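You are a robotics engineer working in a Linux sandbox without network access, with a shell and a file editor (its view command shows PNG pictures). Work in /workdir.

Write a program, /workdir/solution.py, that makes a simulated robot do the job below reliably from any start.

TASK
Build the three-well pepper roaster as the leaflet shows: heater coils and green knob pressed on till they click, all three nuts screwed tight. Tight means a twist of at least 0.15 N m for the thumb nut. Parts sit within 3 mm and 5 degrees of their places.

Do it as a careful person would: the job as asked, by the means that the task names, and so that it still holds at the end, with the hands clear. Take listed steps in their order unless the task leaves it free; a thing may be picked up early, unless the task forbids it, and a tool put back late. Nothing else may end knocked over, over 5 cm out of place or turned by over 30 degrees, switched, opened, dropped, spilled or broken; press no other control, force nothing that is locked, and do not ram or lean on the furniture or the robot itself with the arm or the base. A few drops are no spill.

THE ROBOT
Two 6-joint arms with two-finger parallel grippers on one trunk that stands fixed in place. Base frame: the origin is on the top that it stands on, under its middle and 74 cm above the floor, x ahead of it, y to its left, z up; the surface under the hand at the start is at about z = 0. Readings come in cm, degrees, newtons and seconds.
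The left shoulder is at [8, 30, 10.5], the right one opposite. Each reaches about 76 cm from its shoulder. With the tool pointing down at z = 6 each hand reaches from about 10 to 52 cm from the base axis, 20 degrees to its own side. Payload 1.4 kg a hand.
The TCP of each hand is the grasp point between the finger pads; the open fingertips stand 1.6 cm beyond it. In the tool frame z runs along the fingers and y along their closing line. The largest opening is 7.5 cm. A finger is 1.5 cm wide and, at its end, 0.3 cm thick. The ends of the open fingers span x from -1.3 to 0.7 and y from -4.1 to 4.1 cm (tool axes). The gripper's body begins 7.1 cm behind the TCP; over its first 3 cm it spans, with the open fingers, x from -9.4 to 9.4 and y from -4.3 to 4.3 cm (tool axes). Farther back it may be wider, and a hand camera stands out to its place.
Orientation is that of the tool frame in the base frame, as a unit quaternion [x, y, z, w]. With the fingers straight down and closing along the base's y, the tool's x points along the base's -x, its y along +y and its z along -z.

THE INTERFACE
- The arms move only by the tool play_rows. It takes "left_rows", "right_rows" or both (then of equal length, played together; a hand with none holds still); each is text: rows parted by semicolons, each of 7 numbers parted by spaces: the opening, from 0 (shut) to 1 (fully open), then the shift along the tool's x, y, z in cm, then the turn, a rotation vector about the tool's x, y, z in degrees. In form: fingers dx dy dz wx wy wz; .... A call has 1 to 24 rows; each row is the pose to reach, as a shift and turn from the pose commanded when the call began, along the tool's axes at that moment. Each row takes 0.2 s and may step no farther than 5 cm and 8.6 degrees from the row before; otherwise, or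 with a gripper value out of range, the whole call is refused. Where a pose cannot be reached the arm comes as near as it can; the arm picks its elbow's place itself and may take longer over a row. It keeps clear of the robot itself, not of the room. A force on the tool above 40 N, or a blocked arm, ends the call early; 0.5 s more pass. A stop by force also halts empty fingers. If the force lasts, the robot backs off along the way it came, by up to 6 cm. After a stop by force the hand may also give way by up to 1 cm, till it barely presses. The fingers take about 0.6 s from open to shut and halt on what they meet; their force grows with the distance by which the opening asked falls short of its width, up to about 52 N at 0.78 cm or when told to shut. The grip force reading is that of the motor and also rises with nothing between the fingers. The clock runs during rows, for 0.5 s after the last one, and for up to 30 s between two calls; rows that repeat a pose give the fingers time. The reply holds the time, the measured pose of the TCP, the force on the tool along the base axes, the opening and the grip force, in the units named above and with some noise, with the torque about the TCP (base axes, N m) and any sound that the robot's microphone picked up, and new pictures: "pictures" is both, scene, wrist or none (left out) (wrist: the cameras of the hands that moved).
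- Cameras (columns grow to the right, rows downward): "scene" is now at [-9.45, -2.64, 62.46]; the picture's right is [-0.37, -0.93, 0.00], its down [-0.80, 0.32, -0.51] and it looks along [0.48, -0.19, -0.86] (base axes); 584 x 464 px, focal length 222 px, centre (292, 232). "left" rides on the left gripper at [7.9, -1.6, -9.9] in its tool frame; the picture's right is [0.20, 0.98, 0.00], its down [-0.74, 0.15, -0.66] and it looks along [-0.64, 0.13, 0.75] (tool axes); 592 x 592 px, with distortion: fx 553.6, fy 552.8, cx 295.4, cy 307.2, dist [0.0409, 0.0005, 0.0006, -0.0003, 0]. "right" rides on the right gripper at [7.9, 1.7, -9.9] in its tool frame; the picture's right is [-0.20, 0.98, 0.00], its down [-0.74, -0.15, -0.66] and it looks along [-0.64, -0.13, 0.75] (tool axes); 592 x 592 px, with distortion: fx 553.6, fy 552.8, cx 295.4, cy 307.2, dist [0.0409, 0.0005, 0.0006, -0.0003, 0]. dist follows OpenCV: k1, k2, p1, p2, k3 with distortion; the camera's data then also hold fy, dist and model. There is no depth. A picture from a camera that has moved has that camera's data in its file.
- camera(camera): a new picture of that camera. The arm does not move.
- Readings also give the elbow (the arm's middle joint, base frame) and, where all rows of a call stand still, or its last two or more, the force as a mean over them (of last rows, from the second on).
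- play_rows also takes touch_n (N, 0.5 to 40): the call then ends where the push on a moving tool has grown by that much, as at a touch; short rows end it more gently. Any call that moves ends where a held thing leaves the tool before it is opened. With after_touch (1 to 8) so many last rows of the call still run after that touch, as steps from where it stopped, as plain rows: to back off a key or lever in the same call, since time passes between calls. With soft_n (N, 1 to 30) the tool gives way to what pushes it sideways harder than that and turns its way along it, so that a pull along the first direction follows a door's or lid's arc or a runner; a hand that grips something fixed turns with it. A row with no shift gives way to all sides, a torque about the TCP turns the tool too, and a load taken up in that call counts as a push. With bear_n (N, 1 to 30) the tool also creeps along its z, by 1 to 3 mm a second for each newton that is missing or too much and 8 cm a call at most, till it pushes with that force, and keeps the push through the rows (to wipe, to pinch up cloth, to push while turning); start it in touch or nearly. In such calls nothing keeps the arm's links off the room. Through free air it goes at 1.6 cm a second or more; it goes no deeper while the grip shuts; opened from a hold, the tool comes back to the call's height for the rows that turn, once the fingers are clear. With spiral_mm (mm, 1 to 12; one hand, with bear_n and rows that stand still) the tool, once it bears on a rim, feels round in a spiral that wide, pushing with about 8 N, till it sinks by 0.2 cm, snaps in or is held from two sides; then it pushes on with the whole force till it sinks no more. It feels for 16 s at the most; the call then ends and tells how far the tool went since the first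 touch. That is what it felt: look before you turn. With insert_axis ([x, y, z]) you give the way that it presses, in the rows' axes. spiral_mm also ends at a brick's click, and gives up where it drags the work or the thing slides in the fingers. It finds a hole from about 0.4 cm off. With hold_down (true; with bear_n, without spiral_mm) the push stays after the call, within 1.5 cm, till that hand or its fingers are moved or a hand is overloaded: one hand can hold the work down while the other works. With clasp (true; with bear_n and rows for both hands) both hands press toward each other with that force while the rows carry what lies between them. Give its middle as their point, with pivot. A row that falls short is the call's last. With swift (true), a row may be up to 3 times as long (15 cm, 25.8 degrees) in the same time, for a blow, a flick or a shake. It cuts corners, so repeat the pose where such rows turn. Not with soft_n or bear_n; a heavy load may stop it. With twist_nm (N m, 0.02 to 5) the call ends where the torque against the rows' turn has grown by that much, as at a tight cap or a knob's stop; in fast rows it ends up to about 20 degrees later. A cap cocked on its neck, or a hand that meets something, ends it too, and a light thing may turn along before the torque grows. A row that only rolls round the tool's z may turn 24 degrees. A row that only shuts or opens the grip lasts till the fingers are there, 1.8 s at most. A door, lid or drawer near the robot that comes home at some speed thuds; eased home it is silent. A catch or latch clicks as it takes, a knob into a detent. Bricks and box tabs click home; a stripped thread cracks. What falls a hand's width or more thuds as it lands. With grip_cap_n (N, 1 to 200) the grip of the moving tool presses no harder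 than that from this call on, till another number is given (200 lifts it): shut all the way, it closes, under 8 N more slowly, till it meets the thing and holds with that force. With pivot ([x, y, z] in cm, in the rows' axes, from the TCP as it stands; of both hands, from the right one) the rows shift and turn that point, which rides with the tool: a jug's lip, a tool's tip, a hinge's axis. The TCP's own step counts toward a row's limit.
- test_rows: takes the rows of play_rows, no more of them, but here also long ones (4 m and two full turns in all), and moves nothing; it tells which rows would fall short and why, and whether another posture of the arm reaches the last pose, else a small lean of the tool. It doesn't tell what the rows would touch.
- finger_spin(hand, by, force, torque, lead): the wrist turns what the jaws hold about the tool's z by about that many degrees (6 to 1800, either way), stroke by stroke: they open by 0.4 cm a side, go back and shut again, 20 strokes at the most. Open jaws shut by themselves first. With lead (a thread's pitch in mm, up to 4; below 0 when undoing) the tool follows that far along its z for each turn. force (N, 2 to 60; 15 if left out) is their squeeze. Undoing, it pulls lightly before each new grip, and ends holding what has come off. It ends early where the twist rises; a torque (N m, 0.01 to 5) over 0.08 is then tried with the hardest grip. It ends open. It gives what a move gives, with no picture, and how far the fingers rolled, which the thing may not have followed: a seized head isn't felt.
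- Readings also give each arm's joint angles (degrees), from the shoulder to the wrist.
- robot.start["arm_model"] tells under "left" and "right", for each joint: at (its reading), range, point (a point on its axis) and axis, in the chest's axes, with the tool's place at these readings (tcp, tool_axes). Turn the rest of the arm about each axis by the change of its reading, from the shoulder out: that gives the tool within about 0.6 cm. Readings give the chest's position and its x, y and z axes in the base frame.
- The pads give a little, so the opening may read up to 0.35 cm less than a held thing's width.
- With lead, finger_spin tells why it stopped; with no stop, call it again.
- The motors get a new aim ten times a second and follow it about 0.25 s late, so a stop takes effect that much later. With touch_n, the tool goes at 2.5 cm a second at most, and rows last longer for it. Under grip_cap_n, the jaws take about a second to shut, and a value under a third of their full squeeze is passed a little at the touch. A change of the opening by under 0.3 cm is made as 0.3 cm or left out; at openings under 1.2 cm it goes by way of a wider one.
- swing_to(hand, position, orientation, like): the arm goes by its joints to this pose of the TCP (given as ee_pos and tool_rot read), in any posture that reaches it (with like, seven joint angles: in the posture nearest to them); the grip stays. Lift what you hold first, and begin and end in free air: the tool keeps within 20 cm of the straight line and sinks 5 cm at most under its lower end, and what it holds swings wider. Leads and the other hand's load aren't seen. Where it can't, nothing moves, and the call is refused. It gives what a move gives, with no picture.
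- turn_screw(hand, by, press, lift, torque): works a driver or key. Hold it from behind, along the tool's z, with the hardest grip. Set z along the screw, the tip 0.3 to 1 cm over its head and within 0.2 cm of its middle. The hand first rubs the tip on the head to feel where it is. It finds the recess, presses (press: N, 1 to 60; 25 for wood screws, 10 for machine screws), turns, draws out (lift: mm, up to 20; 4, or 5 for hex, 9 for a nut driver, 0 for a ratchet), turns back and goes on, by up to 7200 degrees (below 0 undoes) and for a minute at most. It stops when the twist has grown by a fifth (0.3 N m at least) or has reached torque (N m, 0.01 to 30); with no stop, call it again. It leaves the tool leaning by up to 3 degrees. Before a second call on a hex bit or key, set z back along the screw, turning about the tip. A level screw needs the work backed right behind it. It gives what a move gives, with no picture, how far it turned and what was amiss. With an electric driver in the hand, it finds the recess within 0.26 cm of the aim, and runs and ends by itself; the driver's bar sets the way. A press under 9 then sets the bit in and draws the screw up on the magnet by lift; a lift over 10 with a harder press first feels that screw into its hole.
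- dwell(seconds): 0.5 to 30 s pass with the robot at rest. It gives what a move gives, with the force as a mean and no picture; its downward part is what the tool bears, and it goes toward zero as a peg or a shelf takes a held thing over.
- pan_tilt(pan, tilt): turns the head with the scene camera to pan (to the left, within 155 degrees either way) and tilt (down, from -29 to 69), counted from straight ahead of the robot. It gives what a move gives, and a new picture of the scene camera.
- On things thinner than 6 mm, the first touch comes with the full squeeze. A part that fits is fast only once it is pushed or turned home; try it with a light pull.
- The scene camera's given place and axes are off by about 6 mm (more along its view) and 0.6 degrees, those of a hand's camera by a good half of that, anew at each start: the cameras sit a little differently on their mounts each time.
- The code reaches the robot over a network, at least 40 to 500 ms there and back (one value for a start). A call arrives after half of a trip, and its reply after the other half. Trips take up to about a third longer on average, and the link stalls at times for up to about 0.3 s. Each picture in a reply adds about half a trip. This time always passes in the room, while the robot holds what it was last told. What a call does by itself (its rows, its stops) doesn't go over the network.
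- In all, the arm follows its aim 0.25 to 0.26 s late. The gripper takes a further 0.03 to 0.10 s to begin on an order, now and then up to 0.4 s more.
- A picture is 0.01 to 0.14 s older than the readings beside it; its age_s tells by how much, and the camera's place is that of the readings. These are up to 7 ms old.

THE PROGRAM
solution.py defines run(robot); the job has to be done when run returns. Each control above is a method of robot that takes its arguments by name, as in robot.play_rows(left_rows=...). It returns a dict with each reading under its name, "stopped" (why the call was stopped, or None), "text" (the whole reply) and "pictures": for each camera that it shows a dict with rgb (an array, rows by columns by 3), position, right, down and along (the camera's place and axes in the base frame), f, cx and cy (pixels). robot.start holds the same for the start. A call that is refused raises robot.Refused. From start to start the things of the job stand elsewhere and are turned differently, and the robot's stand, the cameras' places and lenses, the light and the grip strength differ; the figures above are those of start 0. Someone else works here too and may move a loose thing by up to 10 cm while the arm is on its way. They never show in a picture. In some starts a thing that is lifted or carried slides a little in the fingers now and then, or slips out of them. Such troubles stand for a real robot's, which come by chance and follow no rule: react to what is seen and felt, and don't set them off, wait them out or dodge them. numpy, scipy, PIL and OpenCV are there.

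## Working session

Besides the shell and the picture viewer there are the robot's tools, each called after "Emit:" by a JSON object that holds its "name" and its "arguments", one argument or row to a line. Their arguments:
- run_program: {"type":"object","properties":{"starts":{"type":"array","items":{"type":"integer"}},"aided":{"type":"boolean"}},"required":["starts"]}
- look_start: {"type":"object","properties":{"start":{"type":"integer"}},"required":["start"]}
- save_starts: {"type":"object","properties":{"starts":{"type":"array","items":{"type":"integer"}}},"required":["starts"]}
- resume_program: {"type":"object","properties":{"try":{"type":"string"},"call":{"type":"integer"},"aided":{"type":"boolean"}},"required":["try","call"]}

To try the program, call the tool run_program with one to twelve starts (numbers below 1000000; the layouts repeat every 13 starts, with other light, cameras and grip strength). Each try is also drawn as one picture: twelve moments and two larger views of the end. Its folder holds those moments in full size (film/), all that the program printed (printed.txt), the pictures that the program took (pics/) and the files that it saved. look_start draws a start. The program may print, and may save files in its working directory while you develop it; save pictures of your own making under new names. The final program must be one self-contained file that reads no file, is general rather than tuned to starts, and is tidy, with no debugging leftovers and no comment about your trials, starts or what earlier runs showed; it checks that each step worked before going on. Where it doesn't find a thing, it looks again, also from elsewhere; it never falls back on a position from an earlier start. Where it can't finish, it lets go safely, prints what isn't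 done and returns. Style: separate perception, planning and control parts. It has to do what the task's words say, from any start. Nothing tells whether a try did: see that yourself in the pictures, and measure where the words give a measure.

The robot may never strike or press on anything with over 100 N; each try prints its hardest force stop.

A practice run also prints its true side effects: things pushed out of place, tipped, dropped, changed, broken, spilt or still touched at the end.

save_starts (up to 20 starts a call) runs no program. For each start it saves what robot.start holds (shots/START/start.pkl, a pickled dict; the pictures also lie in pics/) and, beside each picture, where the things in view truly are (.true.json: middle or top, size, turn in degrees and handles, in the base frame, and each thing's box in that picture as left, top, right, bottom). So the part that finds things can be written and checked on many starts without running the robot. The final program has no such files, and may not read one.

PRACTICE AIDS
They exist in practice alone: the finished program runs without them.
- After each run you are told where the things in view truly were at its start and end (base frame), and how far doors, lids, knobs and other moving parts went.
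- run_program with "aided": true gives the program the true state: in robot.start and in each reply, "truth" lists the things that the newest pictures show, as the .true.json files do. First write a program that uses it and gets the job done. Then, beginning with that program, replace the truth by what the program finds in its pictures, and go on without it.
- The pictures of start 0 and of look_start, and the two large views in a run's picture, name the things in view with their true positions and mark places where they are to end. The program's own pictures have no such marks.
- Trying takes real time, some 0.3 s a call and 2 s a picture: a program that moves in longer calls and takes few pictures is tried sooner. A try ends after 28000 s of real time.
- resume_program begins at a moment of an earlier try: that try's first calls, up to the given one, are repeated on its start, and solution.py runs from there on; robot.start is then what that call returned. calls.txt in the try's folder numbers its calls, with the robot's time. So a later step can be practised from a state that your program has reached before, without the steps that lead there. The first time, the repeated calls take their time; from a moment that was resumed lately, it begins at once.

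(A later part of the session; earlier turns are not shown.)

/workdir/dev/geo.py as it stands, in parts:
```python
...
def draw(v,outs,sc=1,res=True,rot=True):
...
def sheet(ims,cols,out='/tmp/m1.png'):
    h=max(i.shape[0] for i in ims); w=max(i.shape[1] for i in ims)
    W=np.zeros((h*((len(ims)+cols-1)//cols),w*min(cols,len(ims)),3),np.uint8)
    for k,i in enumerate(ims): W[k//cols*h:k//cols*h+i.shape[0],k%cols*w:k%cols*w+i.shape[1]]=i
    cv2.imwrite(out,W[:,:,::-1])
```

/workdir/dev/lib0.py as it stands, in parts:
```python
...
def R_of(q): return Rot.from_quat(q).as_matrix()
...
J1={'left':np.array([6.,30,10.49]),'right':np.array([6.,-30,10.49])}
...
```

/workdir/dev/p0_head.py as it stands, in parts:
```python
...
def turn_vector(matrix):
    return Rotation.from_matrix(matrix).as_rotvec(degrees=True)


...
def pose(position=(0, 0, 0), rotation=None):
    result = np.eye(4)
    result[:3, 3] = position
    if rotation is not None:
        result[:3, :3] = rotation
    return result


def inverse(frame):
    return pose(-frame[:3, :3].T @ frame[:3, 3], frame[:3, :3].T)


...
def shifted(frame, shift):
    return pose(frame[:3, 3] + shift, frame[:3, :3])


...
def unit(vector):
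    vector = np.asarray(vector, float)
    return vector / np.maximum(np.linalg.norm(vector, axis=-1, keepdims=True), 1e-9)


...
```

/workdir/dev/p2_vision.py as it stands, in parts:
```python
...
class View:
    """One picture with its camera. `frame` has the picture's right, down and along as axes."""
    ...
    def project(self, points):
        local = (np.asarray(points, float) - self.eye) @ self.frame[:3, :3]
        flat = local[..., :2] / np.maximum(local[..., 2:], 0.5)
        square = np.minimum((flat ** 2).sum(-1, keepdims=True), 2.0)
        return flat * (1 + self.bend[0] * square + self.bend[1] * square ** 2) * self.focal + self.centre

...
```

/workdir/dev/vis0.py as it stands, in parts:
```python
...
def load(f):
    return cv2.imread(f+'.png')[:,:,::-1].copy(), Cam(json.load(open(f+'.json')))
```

View /tmp/m1.png

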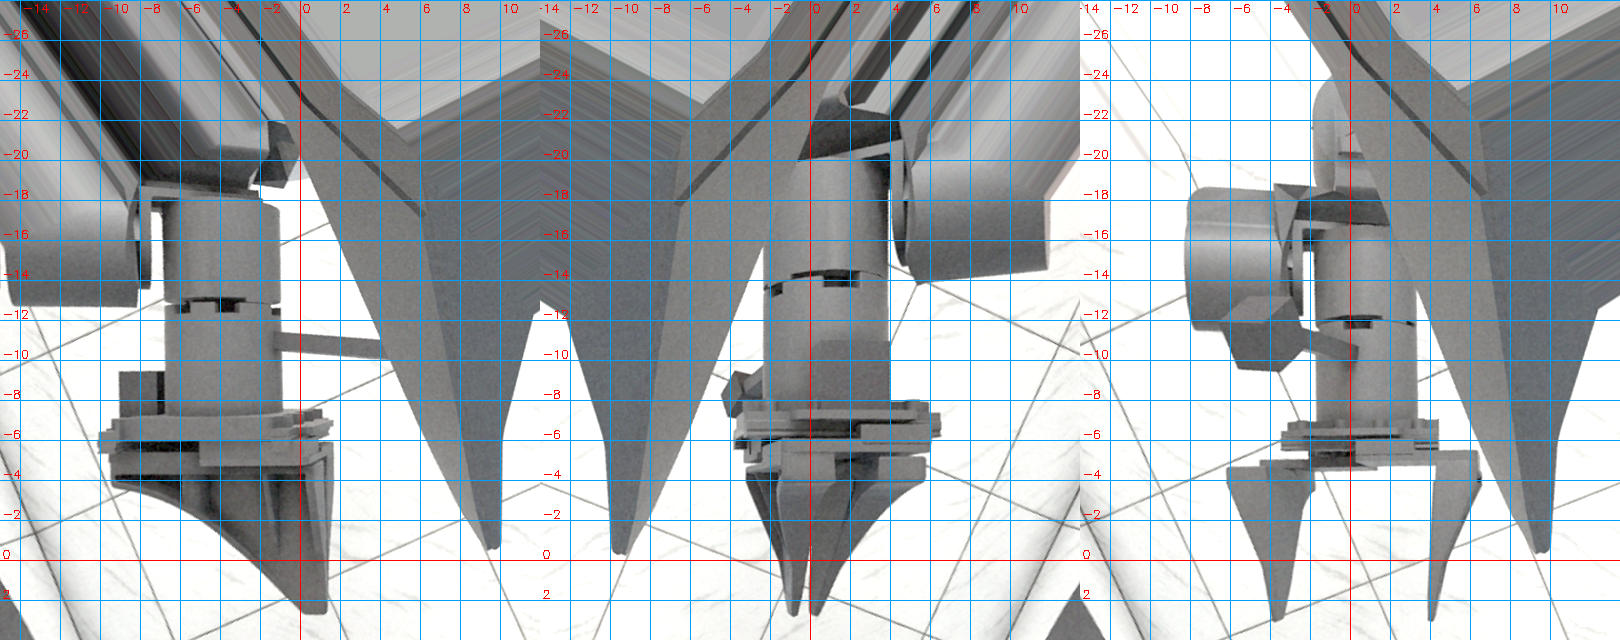

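```bash
cd /workdir/dev
cat > g7.py <<'EOF'
from geo import *
import pickle,lib0
from scipy.optimize import least_squares
log=[l for l in pickle.load(open('../runs/007_start7/log.pkl','rb')) if l['tag']=='finger']
data=[]
for l in log:
    s=l['side']; v=View(l['pics'][s]); r=l['r']; T=pose(r[s+'_ee_pos'],lib0.R_of(r[s+'_tool_rot']))
    v.frame=inverse(T)@v.frame; v.nom=v.frame.copy()
    g=cv2.GaussianBlur(v.rgb.max(2),(0,0),0.8); m=(g<(88 if s=='left' else 105)).astype(np.uint8)
    m=cv2.morphologyEx(m,cv2.MORPH_OPEN,np.ones((3,3)))
    if s=='left': m[:400][:,:]&=1
    sd=ndimage.distance_transform_edt(1-m)-ndimage.distance_transform_edt(m); sd=sd-0.5*np.sign(sd)
    data.append((s,v,r[s+'_finger_gap'],sd.astype(np.float32),m))
for s in ('left','right'):
    M=np.mean([d[1].nom for d in data if d[0]==s],0); print(s,M[:3,3],turn_vector(M[:3,:3]))
Z=[1.6,0.6,-0.6,-2.6,-4.8,-6.3]
P0=np.array([[0.6,-0.6,0,0.25],[0.65,-1.5,0,0.4],[0.7,-2.7,0,0.6],[0.75,-4.7,0.05,1.3],[0.8,-8.5,0.1,2.2],[0.8,-9.9,0.1,2.3]])
def hulls(v,P,gap):
    out=[]
    for sg in (-1,1):
        R=[v.project(np.array([[x,sg*(gap/2+y),z] for x in p[:2] for y in p[2:]])) for p,z in zip(P,Z)]
        out+=[np.vstack([a,b]) for a,b in zip(R,R[1:])]
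    return out
from scipy.spatial import ConvexHull
cont=[]
for s,v,gap,sd,m in data:
    yy,xx=np.nonzero((m>0)&(cv2.erode(m,np.ones((3,3)))==0)); p=np.c_[xx,yy].astype(float)[::3]
    p=p[(p[:,1]<500)&(p[:,0]>3)&(p[:,0]<588)&(p[:,1]>150)]
    gy,gx=np.gradient(cv2.GaussianBlur(sd,(0,0),1.5)); n=unit(np.c_[gx[p[:,1].astype(int),p[:,0].astype(int)],gy[p[:,1].astype(int),p[:,0].astype(int)]])
    cont.append(p+0.5*n)
def dist(v,P,gap,p):
    return np.min([(p@ConvexHull(h).equations[:,:2].T+ConvexHull(h).equations[:,2]).max(1) for h in hulls(v,P,gap)],0)
keep=[np.abs(dist(d[1],P0,d[2],c))<25 for d,c in zip(data,cont)]
def res(x):
    P=x[:24].reshape(6,4); r=[]
    for (s,v,gap,sd,m),c,k in zip(data,cont,keep):
        v.frame=shifted(v.nom,x[24:27] if s=='left' else x[27:30]); r.append(dist(v,P,gap,c[k]))
    return np.concatenate(r+[(P-P0).ravel()*3,[(P[0,0]-0.6)*100],x[24:]*1])
x=np.r_[P0.ravel(),np.zeros(6)]
for fs in (8,3,1,0.6): x=least_squares(res,x,loss='cauchy',f_scale=fs,diff_step=None,max_nfev=25).x
print(x[:24].reshape(6,4)); print(x[24:]); r=res(x); print(np.median(np.abs(r)))
ims=[]
for (s,v,gap,sd,m) in data:
    k=np.zeros((592,592),np.uint8)
    for h in hulls(v,x[:24].reshape(6,4),gap): cv2.fillConvexPoly(k,cv2.convexHull((h*16).astype(np.int32)),1,shift=4)
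    v.hidden=k>0; ims.append(draw(v,[])[:430])
sheet([ims[i] for i in (0,2,3,4,6,7)],3)
EOF
python3 g7.py
```

```text
left [ 7.83 -1.68 -9.94] [-34.41 -27.98  74.76]
right [ 7.89  1.61 -9.95] [-29.49 -36.2   96.85]
[[ 0.6  -0.54 -0.06  0.19]
 [ 0.58 -1.7   0.    0.42]
 [ 0.53 -2.71  0.06  0.62]
 [ 0.54 -4.48  0.19  1.41]
 [ 0.6  -6.79  0.31  2.27]
 [-0.91 -9.9   0.38  2.83]]
[-0.29  0.22  0.16 -0.29  0.28  0.33]
0.8665414518150385
```

View /tmp/m1.png

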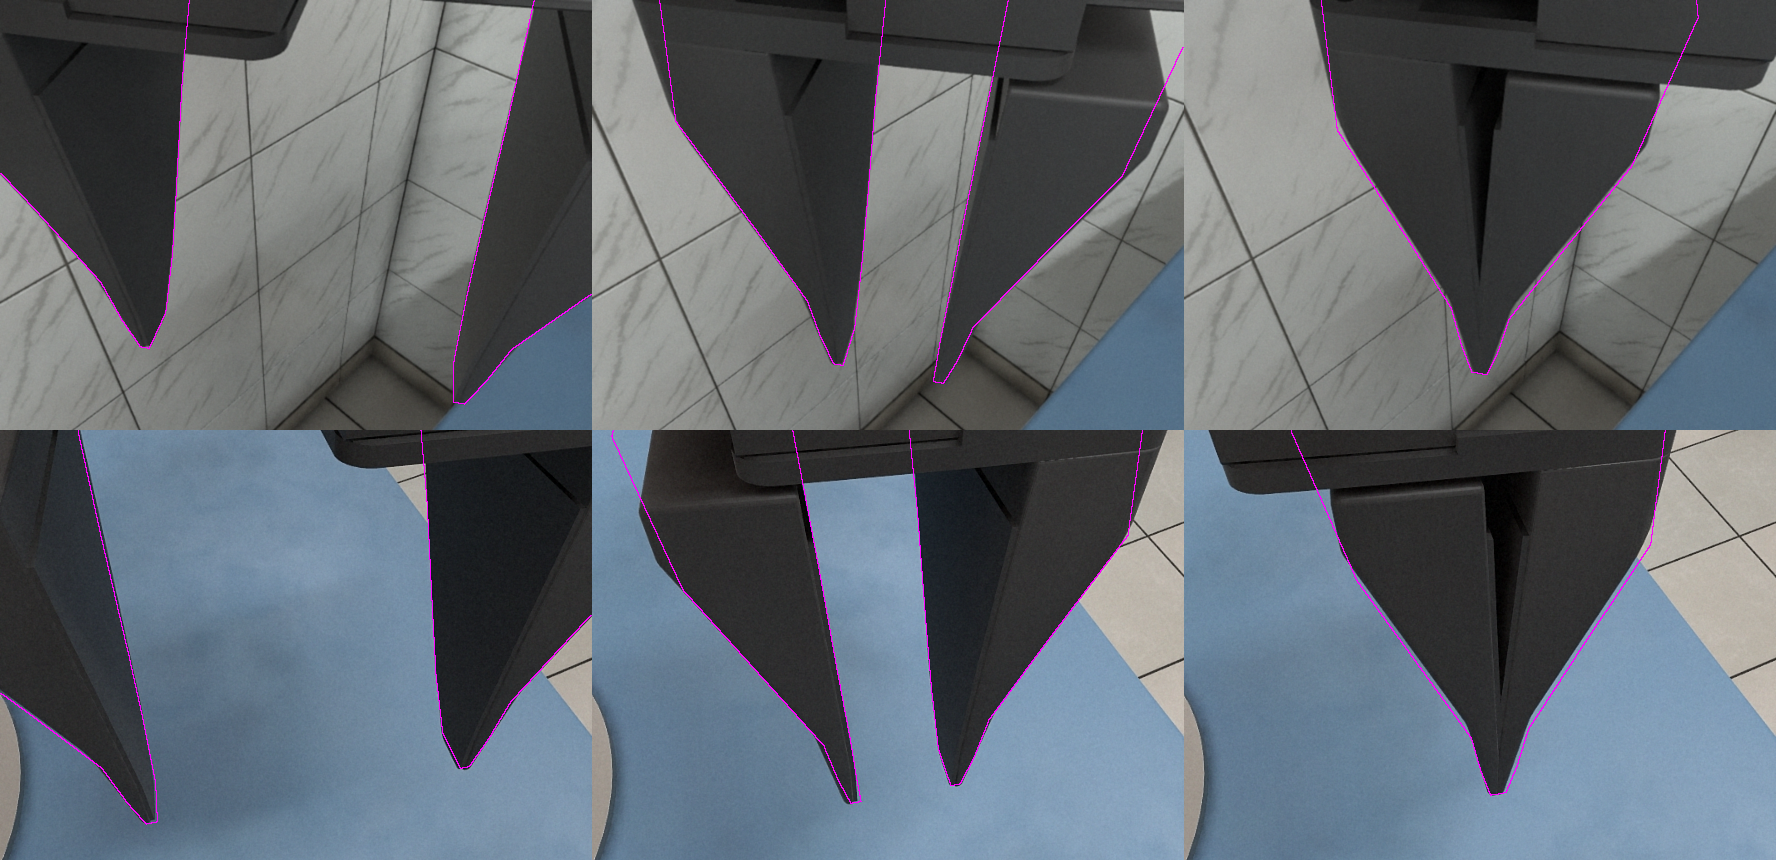

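```bash
cd /workdir; ls; ls dev; cat dev/p0_head.py dev/p1_shapes.py
```

```text
dev
pics
runs
shots
solution.py
start0
ba.py
col.py
e1.py
e2.py
e3.py
e4.py
e5.py
g1.py
g2.py
g3.py
g4.py
g5.py
g6.py
g7.py
geo.py
kin0.py
lib0.py
mont.py
p0_head.py
p1_shapes.py
p2_vision.py
p3_fit.py
p4_kin.py
vis0.py
"""Assembles the three-well pepper roaster with two arms.

Layout: geometry helpers, the parts' shapes, perception, planning, control, the job.
Lengths are in cm, angles in degrees, poses are 4 x 4 matrices in the robot's base frame.
"""
import cv2
import numpy as np
from scipy import ndimage
from scipy.spatial.transform import Rotation

# ======================================================================================
# Geometry helpers
# ======================================================================================
UP = np.array([0.0, 0.0, 1.0])


def turn(vector):
    """Rotation matrix of a rotation vector in degrees."""
    return cv2.Rodrigues(np.radians(np.asarray(vector, float)))[0]


def turn_vector(matrix):
    return Rotation.from_matrix(matrix).as_rotvec(degrees=True)


def about_x(angle):
    c, s = np.cos(np.radians(angle)), np.sin(np.radians(angle))
    return np.array([[1, 0, 0], [0, c, -s], [0, s, c]])


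def about_y(angle):
    c, s = np.cos(np.radians(angle)), np.sin(np.radians(angle))
    return np.array([[c, 0, s], [0, 1, 0], [-s, 0, c]])


def about_z(angle):
    c, s = np.cos(np.radians(angle)), np.sin(np.radians(angle))
    return np.array([[c, -s, 0], [s, c, 0], [0, 0, 1]])


def pose(position=(0, 0, 0), rotation=None):
    result = np.eye(4)
    result[:3, 3] = position
    if rotation is not None:
        result[:3, :3] = rotation
    return result


def inverse(frame):
    return pose(-frame[:3, :3].T @ frame[:3, 3], frame[:3, :3].T)


def carry(frame, points):
    return np.asarray(points, float) @ frame[:3, :3].T + frame[:3, 3]


def shifted(frame, shift):
    return pose(frame[:3, 3] + shift, frame[:3, :3])


def twist_motion(twist, pivot):
    """Rigid motion of a twist (shift, rotation vector) taken about a pivot."""
    rotation = turn(twist[3:])
    return pose(pivot + twist[:3] - rotation @ pivot, rotation)


def motion_twist(motion, pivot):
    return np.r_[carry(motion, pivot) - pivot, turn_vector(motion[:3, :3])]


def unit(vector):
    vector = np.asarray(vector, float)
    return vector / np.maximum(np.linalg.norm(vector, axis=-1, keepdims=True), 1e-9)


def direction(angle):
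    return np.array([np.cos(np.radians(angle)), np.sin(np.radians(angle)), 0.0])


def bearing(vector):
    return float(np.degrees(np.arctan2(vector[1], vector[0])))


def wrapped(angle, period=360.0):
    return (angle + period / 2) % period - period / 2


def lean(frame):
    """Angle between a frame's z axis and the vertical."""
    return float(np.degrees(np.arccos(np.clip(frame[2, 2], -1, 1))))


def aligning(source, target):
    """Smallest rotation that takes one direction into another."""
    axis = np.cross(source, target)
    return turn(unit(axis) * np.degrees(np.arctan2(np.linalg.norm(axis), np.dot(source, target))))


def flat_distance(a, b):
    return float(np.hypot(a[0] - b[0], a[1] - b[1]))


# ======================================================================================
# The parts: each is a stack of upright cylinders with holes, its origin under its middle
# ======================================================================================
(UNKNOWN, ROBOT, MAT, BLACK, PLINTH, BRASS, STEEL, CLAY, CLAY_INSIDE, COIL_RIM, COIL_SIDE, COIL_INSIDE,
 ENAMEL, ENAMEL_RIM, PLATE_FACE, RED, GREEN, BRASS_SIDE, SHADE, LID_FACE) = range(20)
LOOKS = np.array([(0, 0, 0), (0, 0, 0), (88, 112, 134), (42, 42, 44), (180, 172, 160), (140, 102, 30), (130, 130, 130),
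                  (180, 100, 62), (100, 55, 36), (200, 196, 188), (140, 138, 132), (135, 131, 124),
                  (150, 144, 120), (200, 194, 165), (160, 154, 148), (150, 40, 38), (35, 95, 50), (85, 72, 28),
                  (50, 48, 46), (170, 166, 162)], float)
SHINY = np.isin(np.arange(len(LOOKS)), (UNKNOWN, STEEL))
MAT_REACH = 56.0


class Solid:
    """An upright cylinder. `looks` are the materials of its faces, its side and its holes' walls."""

    def __init__(self, radius, foot, top, looks, at=(0.0, 0.0), bore=None, holes=(), outlined=True):
        self.x, self.y = at[0], at[1]
        self.radius, self.foot, self.top, self.outlined = radius, foot, top, outlined
        self.looks = (looks,) * 3 if np.isscalar(looks) else looks
        self.holes = list(holes) + ([(self.x, self.y, bore)] if bore else [])


class Body:
    def __init__(self, kind, frame, solids=None):
        self.kind, self.frame = kind, frame
        self.solids = SHAPES[kind] if solids is None else solids

    @property
    def place(self):
        return self.frame[:3, 3]
```

```bash
cd /workdir; cat dev/p2_vision.py dev/p3_fit.py dev/p4_kin.py
```

```text
# ======================================================================================
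# Perception: cameras, and fitting the parts' outlines to the pictures
# ======================================================================================
OPPONENT = np.array([[0.25, 0.35, 0.15], [1.0, -1.0, 0.0], [0.5, 0.5, -1.0]])


class View:
    """One picture with its camera. `frame` has the picture's right, down and along as axes."""

    def __init__(self, picture):
        axes = np.array([picture["right"], picture["down"], picture["along"]], float).T
        left, _, right = np.linalg.svd(axes)
        self.frame = pose(picture["position"], left @ right)
        self.focal = np.array([picture["f"], picture.get("fy", picture["f"])], float)
        self.centre = np.array([picture["cx"], picture["cy"]], float)
        self.bend = np.array(picture.get("dist", np.zeros(5)), float)
        self.rgb = np.asarray(picture["rgb"], np.float32)
        self.hidden = np.zeros(self.rgb.shape[:2], bool)
        self.colour = cv2.GaussianBlur(self.rgb, (0, 0), 0.7) @ OPPONENT.T.astype(np.float32)

    @property
    def eye(self):
        return self.frame[:3, 3]

    def depth(self, points):
        return (np.asarray(points, float) - self.eye) @ self.frame[:3, 2]

    def project(self, points):
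        local = (np.asarray(points, float) - self.eye) @ self.frame[:3, :3]
        flat = local[..., :2] / np.maximum(local[..., 2:], 0.5)
        square = np.minimum((flat ** 2).sum(-1, keepdims=True), 2.0)
        return flat * (1 + self.bend[0] * square + self.bend[1] * square ** 2) * self.focal + self.centre

    def rays(self, pixels):
        bent = (np.asarray(pixels, float) - self.centre) / self.focal
        flat = bent
        for _ in range(3):
            square = (flat ** 2).sum(-1, keepdims=True)
            flat = bent / (1 + self.bend[0] * square + self.bend[1] * square ** 2)
        return unit(np.concatenate([flat, np.ones_like(flat[..., :1])], -1)) @ self.frame[:3, :3].T

    def on_level(self, pixels, height):
        rays = self.rays(pixels)
        return self.eye + rays * (height - self.eye[2]) / np.minimum(rays[..., 2:], -1e-3)

    def shows(self, pixels, border=4):
        """Which of these pixels lie in the picture and are not covered by the robot."""
        rows, columns = self.hidden.shape
        inside = ((pixels > border) & (pixels < np.array([columns, rows]) - 1 - border)).all(-1)
        index = np.where(inside[..., None], np.round(pixels), 0).astype(int)
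        return inside & ~self.hidden[index[..., 1], index[..., 0]]

    def sample(self, image, pixels):
        pixels = pixels.astype(np.float32)
        return cv2.remap(image, pixels[..., 0], pixels[..., 1], cv2.INTER_LINEAR, borderMode=cv2.BORDER_REPLICATE)


def _inside_cylinder(origin, rays, x, y, radius):
    """Where rays enter and leave an endless upright cylinder."""
    ox, oy = origin[0] - x, origin[1] - y
    a = rays[:, 0] ** 2 + rays[:, 1] ** 2 + 1e-12
    b = ox * rays[:, 0] + oy * rays[:, 1]
    square = b * b - a * (ox * ox + oy * oy - radius * radius)
    root = np.sqrt(np.maximum(square, 0))
    return np.where(square > 0, (-b - root) / a, np.inf), np.where(square > 0, (-b + root) / a, -np.inf)


def cast(eye, rays, bodies):
    """Distance and material of what each ray meets first."""
    distance = np.where(rays[:, 2] < -1e-3, -eye[2] / np.minimum(rays[:, 2], -1e-3), 1e3)
    ground = eye + rays * distance[:, None]
    material = np.where((rays[:, 2] < -1e-3) & (ground[:, 0] < MAT_REACH), MAT, UNKNOWN)
    distance = distance + 3.0
    for body in bodies:
        origin = carry(inverse(body.frame), eye)
        local = rays @ body.frame[:3, :3]
        slope = np.where(np.abs(local[:, 2]) < 1e-9, 1e-9, local[:, 2])
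        for solid in body.solids:
            enter, leave = _inside_cylinder(origin, local, solid.x, solid.y, solid.radius)
            low, high = (solid.foot - origin[2]) / slope, (solid.top - origin[2]) / slope
            face = np.minimum(low, high)
            hit, last = np.maximum(enter, face), np.minimum(leave, np.maximum(low, high))
            look = np.where(enter > face, solid.looks[1], solid.looks[0])
            for x, y, radius in solid.holes:
                enter, leave = _inside_cylinder(origin, local, x, y, radius)
                through = (enter < hit) & (hit < leave)
                hit, look = np.where(through, leave, hit), np.where(through, solid.looks[2], look)
            nearer = (hit < last) & (hit > 0) & (hit < distance)
            distance, material = np.where(nearer, hit, distance), np.where(nearer, look, material)
    return distance, material


def _outline_points(view, body, spacing):
    """Points and tangents along a body's rims and silhouettes, about `spacing` pixels apart."""
    origin = carry(inverse(body.frame), view.eye)
    points, tangents, owners = [], [], []
    for number, solid in enumerate(body.solids):
        if not solid.outlined:
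            continue
        offset = origin - [solid.x, solid.y, (solid.foot + solid.top) / 2]
        step = spacing * max(np.linalg.norm(offset) - solid.radius / 2, 4.0) / view.focal[0]
        circles = [(solid.x, solid.y, solid.radius + 0.002)] + [(x, y, r - 0.002) for x, y, r in solid.holes]
        for x, y, radius in circles:
            angles = np.linspace(0, 2 * np.pi, max(10, int(2 * np.pi * radius / step)), endpoint=False)
            for height in (solid.foot + 0.002, solid.top + 0.002):
                points.append(np.c_[x + radius * np.cos(angles), y + radius * np.sin(angles), 0 * angles + height])
                tangents.append(np.c_[-np.sin(angles), np.cos(angles), 0 * angles])
                owners.append(np.full(len(angles), number))
        away = np.hypot(offset[0], offset[1])
        if away > solid.radius * 1.05:
            count = max(1, int((solid.top - solid.foot) / step))
            heights = solid.foot + (np.arange(count) + 0.5) / count * (solid.top - solid.foot)
            for side in (-1, 1):
                angle = np.arctan2(offset[1], offset[0]) + side * np.arccos(solid.radius / away)
                foot = np.array([solid.x, solid.y]) + (solid.radius + 0.002) * np.array([np.cos(angle), np.sin(angle)])
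                points.append(np.c_[np.tile(foot, (count, 1)), heights])
                tangents.append(np.tile(UP, (count, 1)))
                owners.append(np.full(count, number))
    return (carry(body.frame, np.vstack(points)), np.vstack(tangents) @ body.frame[:3, :3].T,
            np.concatenate(owners))


class Outline:
    """The edges that some bodies should show in a view, with the change of colour across each."""

    def __init__(self, view, bodies, others=(), spacing=5.0, border=4):
        self.view = view
        found = [_outline_points(view, body, spacing) for body in bodies]
        points, tangents = np.vstack([f[0] for f in found]), np.vstack([f[1] for f in found])
        owners = np.concatenate([f[2] + 100 * number for number, f in enumerate(found)])
        pixels = view.project(points)
        keep = (view.depth(points) > 2) & (view.shows(pixels, border) if border >= 0 else
                                           (np.abs(pixels - view.centre) < view.centre - border).all(-1))
        points, tangents, pixels, owners = points[keep], tangents[keep], pixels[keep], owners[keep]
        along = unit(view.project(points + 0.01 * tangents) - pixels)
        normals = np.c_[-along[:, 1], along[:, 0]]
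        rays = np.vstack([unit(points - view.eye), view.rays(pixels - 1.2 * normals), view.rays(pixels + 1.2 * normals)])
        distance, material = (a.reshape(3, -1) for a in cast(view.eye, rays, list(bodies) + list(others)))
        length = np.linalg.norm(points - view.eye, axis=1)
        contrast = (LOOKS[material[2]] - LOOKS[material[1]]) @ OPPONENT.T
        unsure = SHINY[material[1]] | SHINY[material[2]]
        keep = ((distance[0] > length - 0.06) & (material[1] != material[2])
                & (unsure | (np.linalg.norm(contrast, axis=1) > 14))
                & (material[1] != ROBOT) & (material[2] != ROBOT))
        self.points, self.pixels, self.normals = points[keep], pixels[keep], normals[keep]
        self.contrast, self.unsure, self.owners = unit(contrast[keep]), unsure[keep], owners[keep]
        self.materials = material[1:, keep]
        self.expected = np.where(self.unsure, 30.0, np.linalg.norm(contrast[keep], axis=1))

    def __len__(self):
        return len(self.points)

    def strength(self, change):
        """How well changes of colour (edge, position, channel) agree with the expected ones."""
        along = (change * self.contrast[:, None]).sum(-1)
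        size = np.linalg.norm(change, axis=-1)
        agreeing = np.maximum(along, 0) ** 3 / (size ** 2 + 1e-6)
        return np.where(self.unsure[:, None], 0.6 * size, agreeing)

    def search(self, reach):
        """Offset along each normal to the best edge in the picture, and a weight for it."""
        steps = np.arange(-reach - 1.5, reach + 1.6, 0.5)
        spots = self.pixels[:, None] + steps[None, :, None] * self.normals[:, None]
        along = np.c_[self.normals[:, 1], -self.normals[:, 0]][:, None]
        colours = sum(self.view.sample(self.view.colour, spots + k * along) for k in (-1.5, 0, 1.5)) / 3
        strength = self.strength(colours[:, 4:] - colours[:, :-4]) * self.view.shows(spots[:, 2:-2], 1)
        steps = steps[2:-2]
        peak = (strength[:, 1:-1] >= strength[:, :-2]) & (strength[:, 1:-1] > strength[:, 2:])
        merit = np.tanh(strength[:, 1:-1] / (0.25 * self.expected[:, None] + 5))
        best = np.argmax(peak * merit * np.exp(-0.5 * (steps[1:-1] / (0.8 * reach)) ** 2), axis=1)
        index = np.arange(len(best))
        before, at, after = (strength[index, best + k] for k in range(3))
        offset = steps[best + 1] + 0.25 * (before - after) / np.minimum(before - 2 * at + after, -1e-6)
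        weight = peak[index, best] * np.clip((at - 3.0) / (0.12 * self.expected + 4), 0, 1)
        return np.where(weight > 0, offset, 0.0), weight * np.where(self.unsure, 0.5, 1.0)

    def slopes(self, pivot):
        """Pixels that each edge moves along its normal for each component of a twist about the pivot."""
        pull = np.stack([((self.view.project(self.points + 0.01 * axis) - self.pixels) * self.normals).sum(1)
                         for axis in np.eye(3)], 1) / 0.01
        return np.c_[pull, np.radians(np.cross(self.points - pivot, pull))]


class Fit:
    """Result of laying outlines on pictures: the motion found, its spread, and the share of edges seen."""

    def __init__(self, motion, pivot, spread, share, count, merit):
        self.motion, self.pivot, self.spread = motion, pivot, spread
        self.share, self.count, self.merit = share, count, merit


def _moved(bodies, motion):
    return [Body(body.kind, motion @ body.frame, body.solids) for body in bodies]


def _first_guesses(view, bodies, others, pivot, root, count):
    """Slides the outline over the picture, the two ways in which it is least certain, and keeps the best twists."""
    outline = Outline(view, bodies, others, spacing=6.0, border=-40)
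    if len(outline) < 8:
        return [np.zeros(6)]
    pick = np.linspace(0, len(outline) - 1, min(len(outline), 260)).astype(int)
    points, pixels = outline.points[pick], outline.pixels[pick]
    flow = np.stack([view.project(carry(twist_motion(0.01 * column, pivot), points)) - pixels for column in root.T], -1) * 100
    _, sizes, ways = np.linalg.svd(flow.reshape(-1, 6) / np.sqrt(len(pick)), full_matrices=False)
    if sizes[0] < 3:
        return [np.zeros(6)]
    axes = [np.linspace(-2.6, 2.6, 2 * min(int(2.6 * size / 3.5), 28) + 1) if size > 2 else np.zeros(1) for size in sizes[:2]]
    grid = np.stack(np.meshgrid(*axes, indexing="ij"), -1)
    draws = grid.reshape(-1, 2) @ ways[:2]
    spots = pixels[:, None] + (flow @ draws.T).transpose(0, 2, 1)
    soft = cv2.GaussianBlur(view.colour, (0, 0), 1.6)
    step = 2.8 * outline.normals[pick][:, None]
    change = view.sample(soft, spots + step) - view.sample(soft, spots - step)
    outline.contrast, outline.unsure = outline.contrast[pick], outline.unsure[pick]
    merit = np.tanh(outline.strength(change) / (0.4 * outline.expected[pick, None] + 6)) - 0.15
    merit = (merit * view.shows(spots) * np.where(outline.unsure, 0.4, 1.0)[:, None]).sum(0).reshape(grid.shape[:2])
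    merit = ndimage.gaussian_filter(merit, 0.6) * np.exp(-0.03 * (grid ** 2).sum(-1))
    peaks = np.flatnonzero(merit == ndimage.maximum_filter(merit, 3))
    peaks = peaks[np.argsort(-merit.ravel()[peaks])][:count]
    return [root @ draws[k] for k in peaks if merit.ravel()[k] >= 0.6 * merit.max()] or [np.zeros(6)]


def _refine(views, bodies, others, pivot, root, twist, reaches):
    """Gauss-Newton steps that draw the outlines onto the pictures' edges, against the prior."""
    prior = np.linalg.inv(root @ root.T)
    for reach in reaches:
        moved = _moved(bodies, twist_motion(twist, pivot))
        outlines = [Outline(view, moved, others, spacing=5.0 if reach < 4 else 7.0) for view in views]
        outlines = [outline for outline in outlines if len(outline)]
        if not outlines:
            return Fit(twist_motion(twist, pivot), pivot, root @ root.T, 0.0, 0, 0.0)
        found = [outline.search(reach) for outline in outlines]
        offsets, weights = np.concatenate([f[0] for f in found]), np.concatenate([f[1] for f in found])
        slopes = np.vstack([outline.slopes(pivot + twist[:3]) for outline in outlines])
        step = np.zeros(6)
        for scale in np.geomspace(reach, max(0.3 * reach, 0.8), 5):
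            left = offsets - slopes @ step
            trust = weights / (1 + (left / scale) ** 2) ** 2 / (EDGE_NOISE * max(scale, 1.0)) ** 2
            normal = slopes.T @ (trust[:, None] * slopes) + prior
            step = np.linalg.solve(normal, slopes.T @ (trust * offsets) - prior @ twist)
        twist = np.r_[twist[:3] + step[:3], turn_vector(turn(step[3:]) @ turn(twist[3:]))]
    sure = np.concatenate([np.where(outline.unsure, 0.5, 1.0) for outline in outlines])
    seen = weights * np.exp(-0.5 * ((offsets - slopes @ step) / 1.2) ** 2)
    merit = seen.sum() - 0.25 * sure.sum() - 0.5 * twist @ prior @ twist
    return Fit(twist_motion(twist, pivot), pivot, np.linalg.inv(normal), seen.sum() / sure.sum(), seen.sum(), merit)


EDGE_NOISE = 2.0


def spread_of(shift, angle):
    """Square root of a pose's covariance from its standard deviations along and about the base axes."""
    return np.diag(np.maximum(np.r_[np.broadcast_to(shift, 3), np.broadcast_to(angle, 3)], 1e-3))


def fit_bodies(views, bodies, others, pivot, root, guesses=3):
    """The rigid motion of these bodies that best explains the views. The first view is searched widely."""
    starts = _first_guesses(views[0], bodies, others, pivot, root, guesses) if guesses else [np.zeros(6)]
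    fits = [_refine(views, bodies, others, pivot, root, start, (9, 6, 4, 3)) for start in starts]
    best = max(fits, key=lambda fit: fit.merit)
    return _refine(views, bodies, others, pivot, root, motion_twist(best.motion, pivot), (3, 2.5))


# ======================================================================================
# Planning: the arms' kinematics
# ======================================================================================
SHOULDER = {"left": np.array([6.0, 30.0, 10.49]), "right": np.array([6.0, -30.0, 10.49])}
MIRROR = {"left": -1.0, "right": 1.0}
JOINT_LOW = np.array([-148.0, -88.0, 2.0, -88.0, 2.0, -118.0])
JOINT_HIGH = np.array([173.0, 118.0, 175.0, 88.0, 178.0, 118.0])
SHOULDER_OUT, UPPER_ARM, FOREARM, FOREARM_BEND = 2.0, 26.403, 25.221, 13.751
WRIST, HAND, TCP_OFFSET = 7.4, 16.625, 4.4
FINGERS_DOWN = np.diag([-1.0, 1.0, -1.0])


def hand_rotation(heading, pitch=0.0, roll=0.0):
    """Fingers down, leaning by `pitch` toward `heading`, then rolled about their own axis."""
    return about_z(heading) @ about_y(-pitch) @ FINGERS_DOWN @ about_z(roll)


def linkage(side, joints):
    """The tool's pose, and a point on and the axis of each joint."""
    sign = MIRROR[side]
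    swing = about_z(sign * joints[0])
    across = swing[:, 1]
    shoulder = SHOULDER[side] + SHOULDER_OUT * swing[:, 0]
    elbow = shoulder + UPPER_ARM * (swing @ about_y(joints[1]))[:, 2]
    wrist = elbow + FOREARM * (swing @ about_y(joints[1] + joints[2] - FOREARM_BEND))[:, 2]
    bent = swing @ about_y(joints[1] + joints[2] + joints[3] - 180)
    hub = wrist - WRIST * bent[:, 2]
    tool = bent @ about_x(sign * (90 - joints[4])) @ FINGERS_DOWN @ about_z(sign * joints[5])
    points = np.array([SHOULDER[side], shoulder, elbow, wrist, hub, hub])
    axes = np.array([sign * UP, across, across, across, -sign * bent[:, 0], sign * tool[:, 2]])
    return pose(hub + HAND * tool[:, 2] + TCP_OFFSET * tool[:, 0], tool), points, axes


def tool_pose(side, joints):
    return linkage(side, joints)[0]


def joints_for(side, tool):
    """Joint angles for a pose of the tool, or None where the arm is too short."""
    sign, fingers = MIRROR[side], tool[:3, 2]
    hub = tool[:3, 3] - HAND * fingers - TCP_OFFSET * tool[:3, 0] - SHOULDER[side]
    heading = bearing(hub)
    out, across = direction(heading), direction(heading + 90)
    pitch = np.arctan2(fingers @ out, -fingers[2])
    wrist = np.array([hub @ out - SHOULDER_OUT - WRIST * np.sin(pitch), hub[2] + WRIST * np.cos(pitch)])
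    span = np.linalg.norm(wrist)
    elbow = (UPPER_ARM ** 2 + FOREARM ** 2 - span ** 2) / (2 * UPPER_ARM * FOREARM)
    if abs(elbow) > 1:
        return None
    inner = np.arccos(np.clip((UPPER_ARM ** 2 + span ** 2 - FOREARM ** 2) / (2 * UPPER_ARM * span), -1, 1))
    second = np.degrees(np.arctan2(wrist[0], wrist[1]) - inner)
    third = 180 - np.degrees(np.arccos(elbow)) + FOREARM_BEND
    aside = np.degrees(np.arcsin(np.clip(fingers @ across, -1, 1)))
    rest = (about_z(heading) @ about_y(-np.degrees(pitch)) @ about_x(aside) @ FINGERS_DOWN).T @ tool[:3, :3]
    return np.array([sign * heading, second, third, 180 - np.degrees(pitch) - second - third,
                     90 - sign * aside, sign * bearing(rest[:, 0])])


def joint_room(joints):
    """Degrees to the nearest joint limit."""
    return -90.0 if joints is None else float(np.minimum(joints - JOINT_LOW, JOINT_HIGH - joints).min())


def joint_twists(side, joints, pivot):
    """Twist about the pivot for one degree of each joint, as columns."""
    _, points, axes = linkage(side, joints)
    return np.vstack([np.radians(np.cross(axes, pivot - points)).T, axes.T])
```

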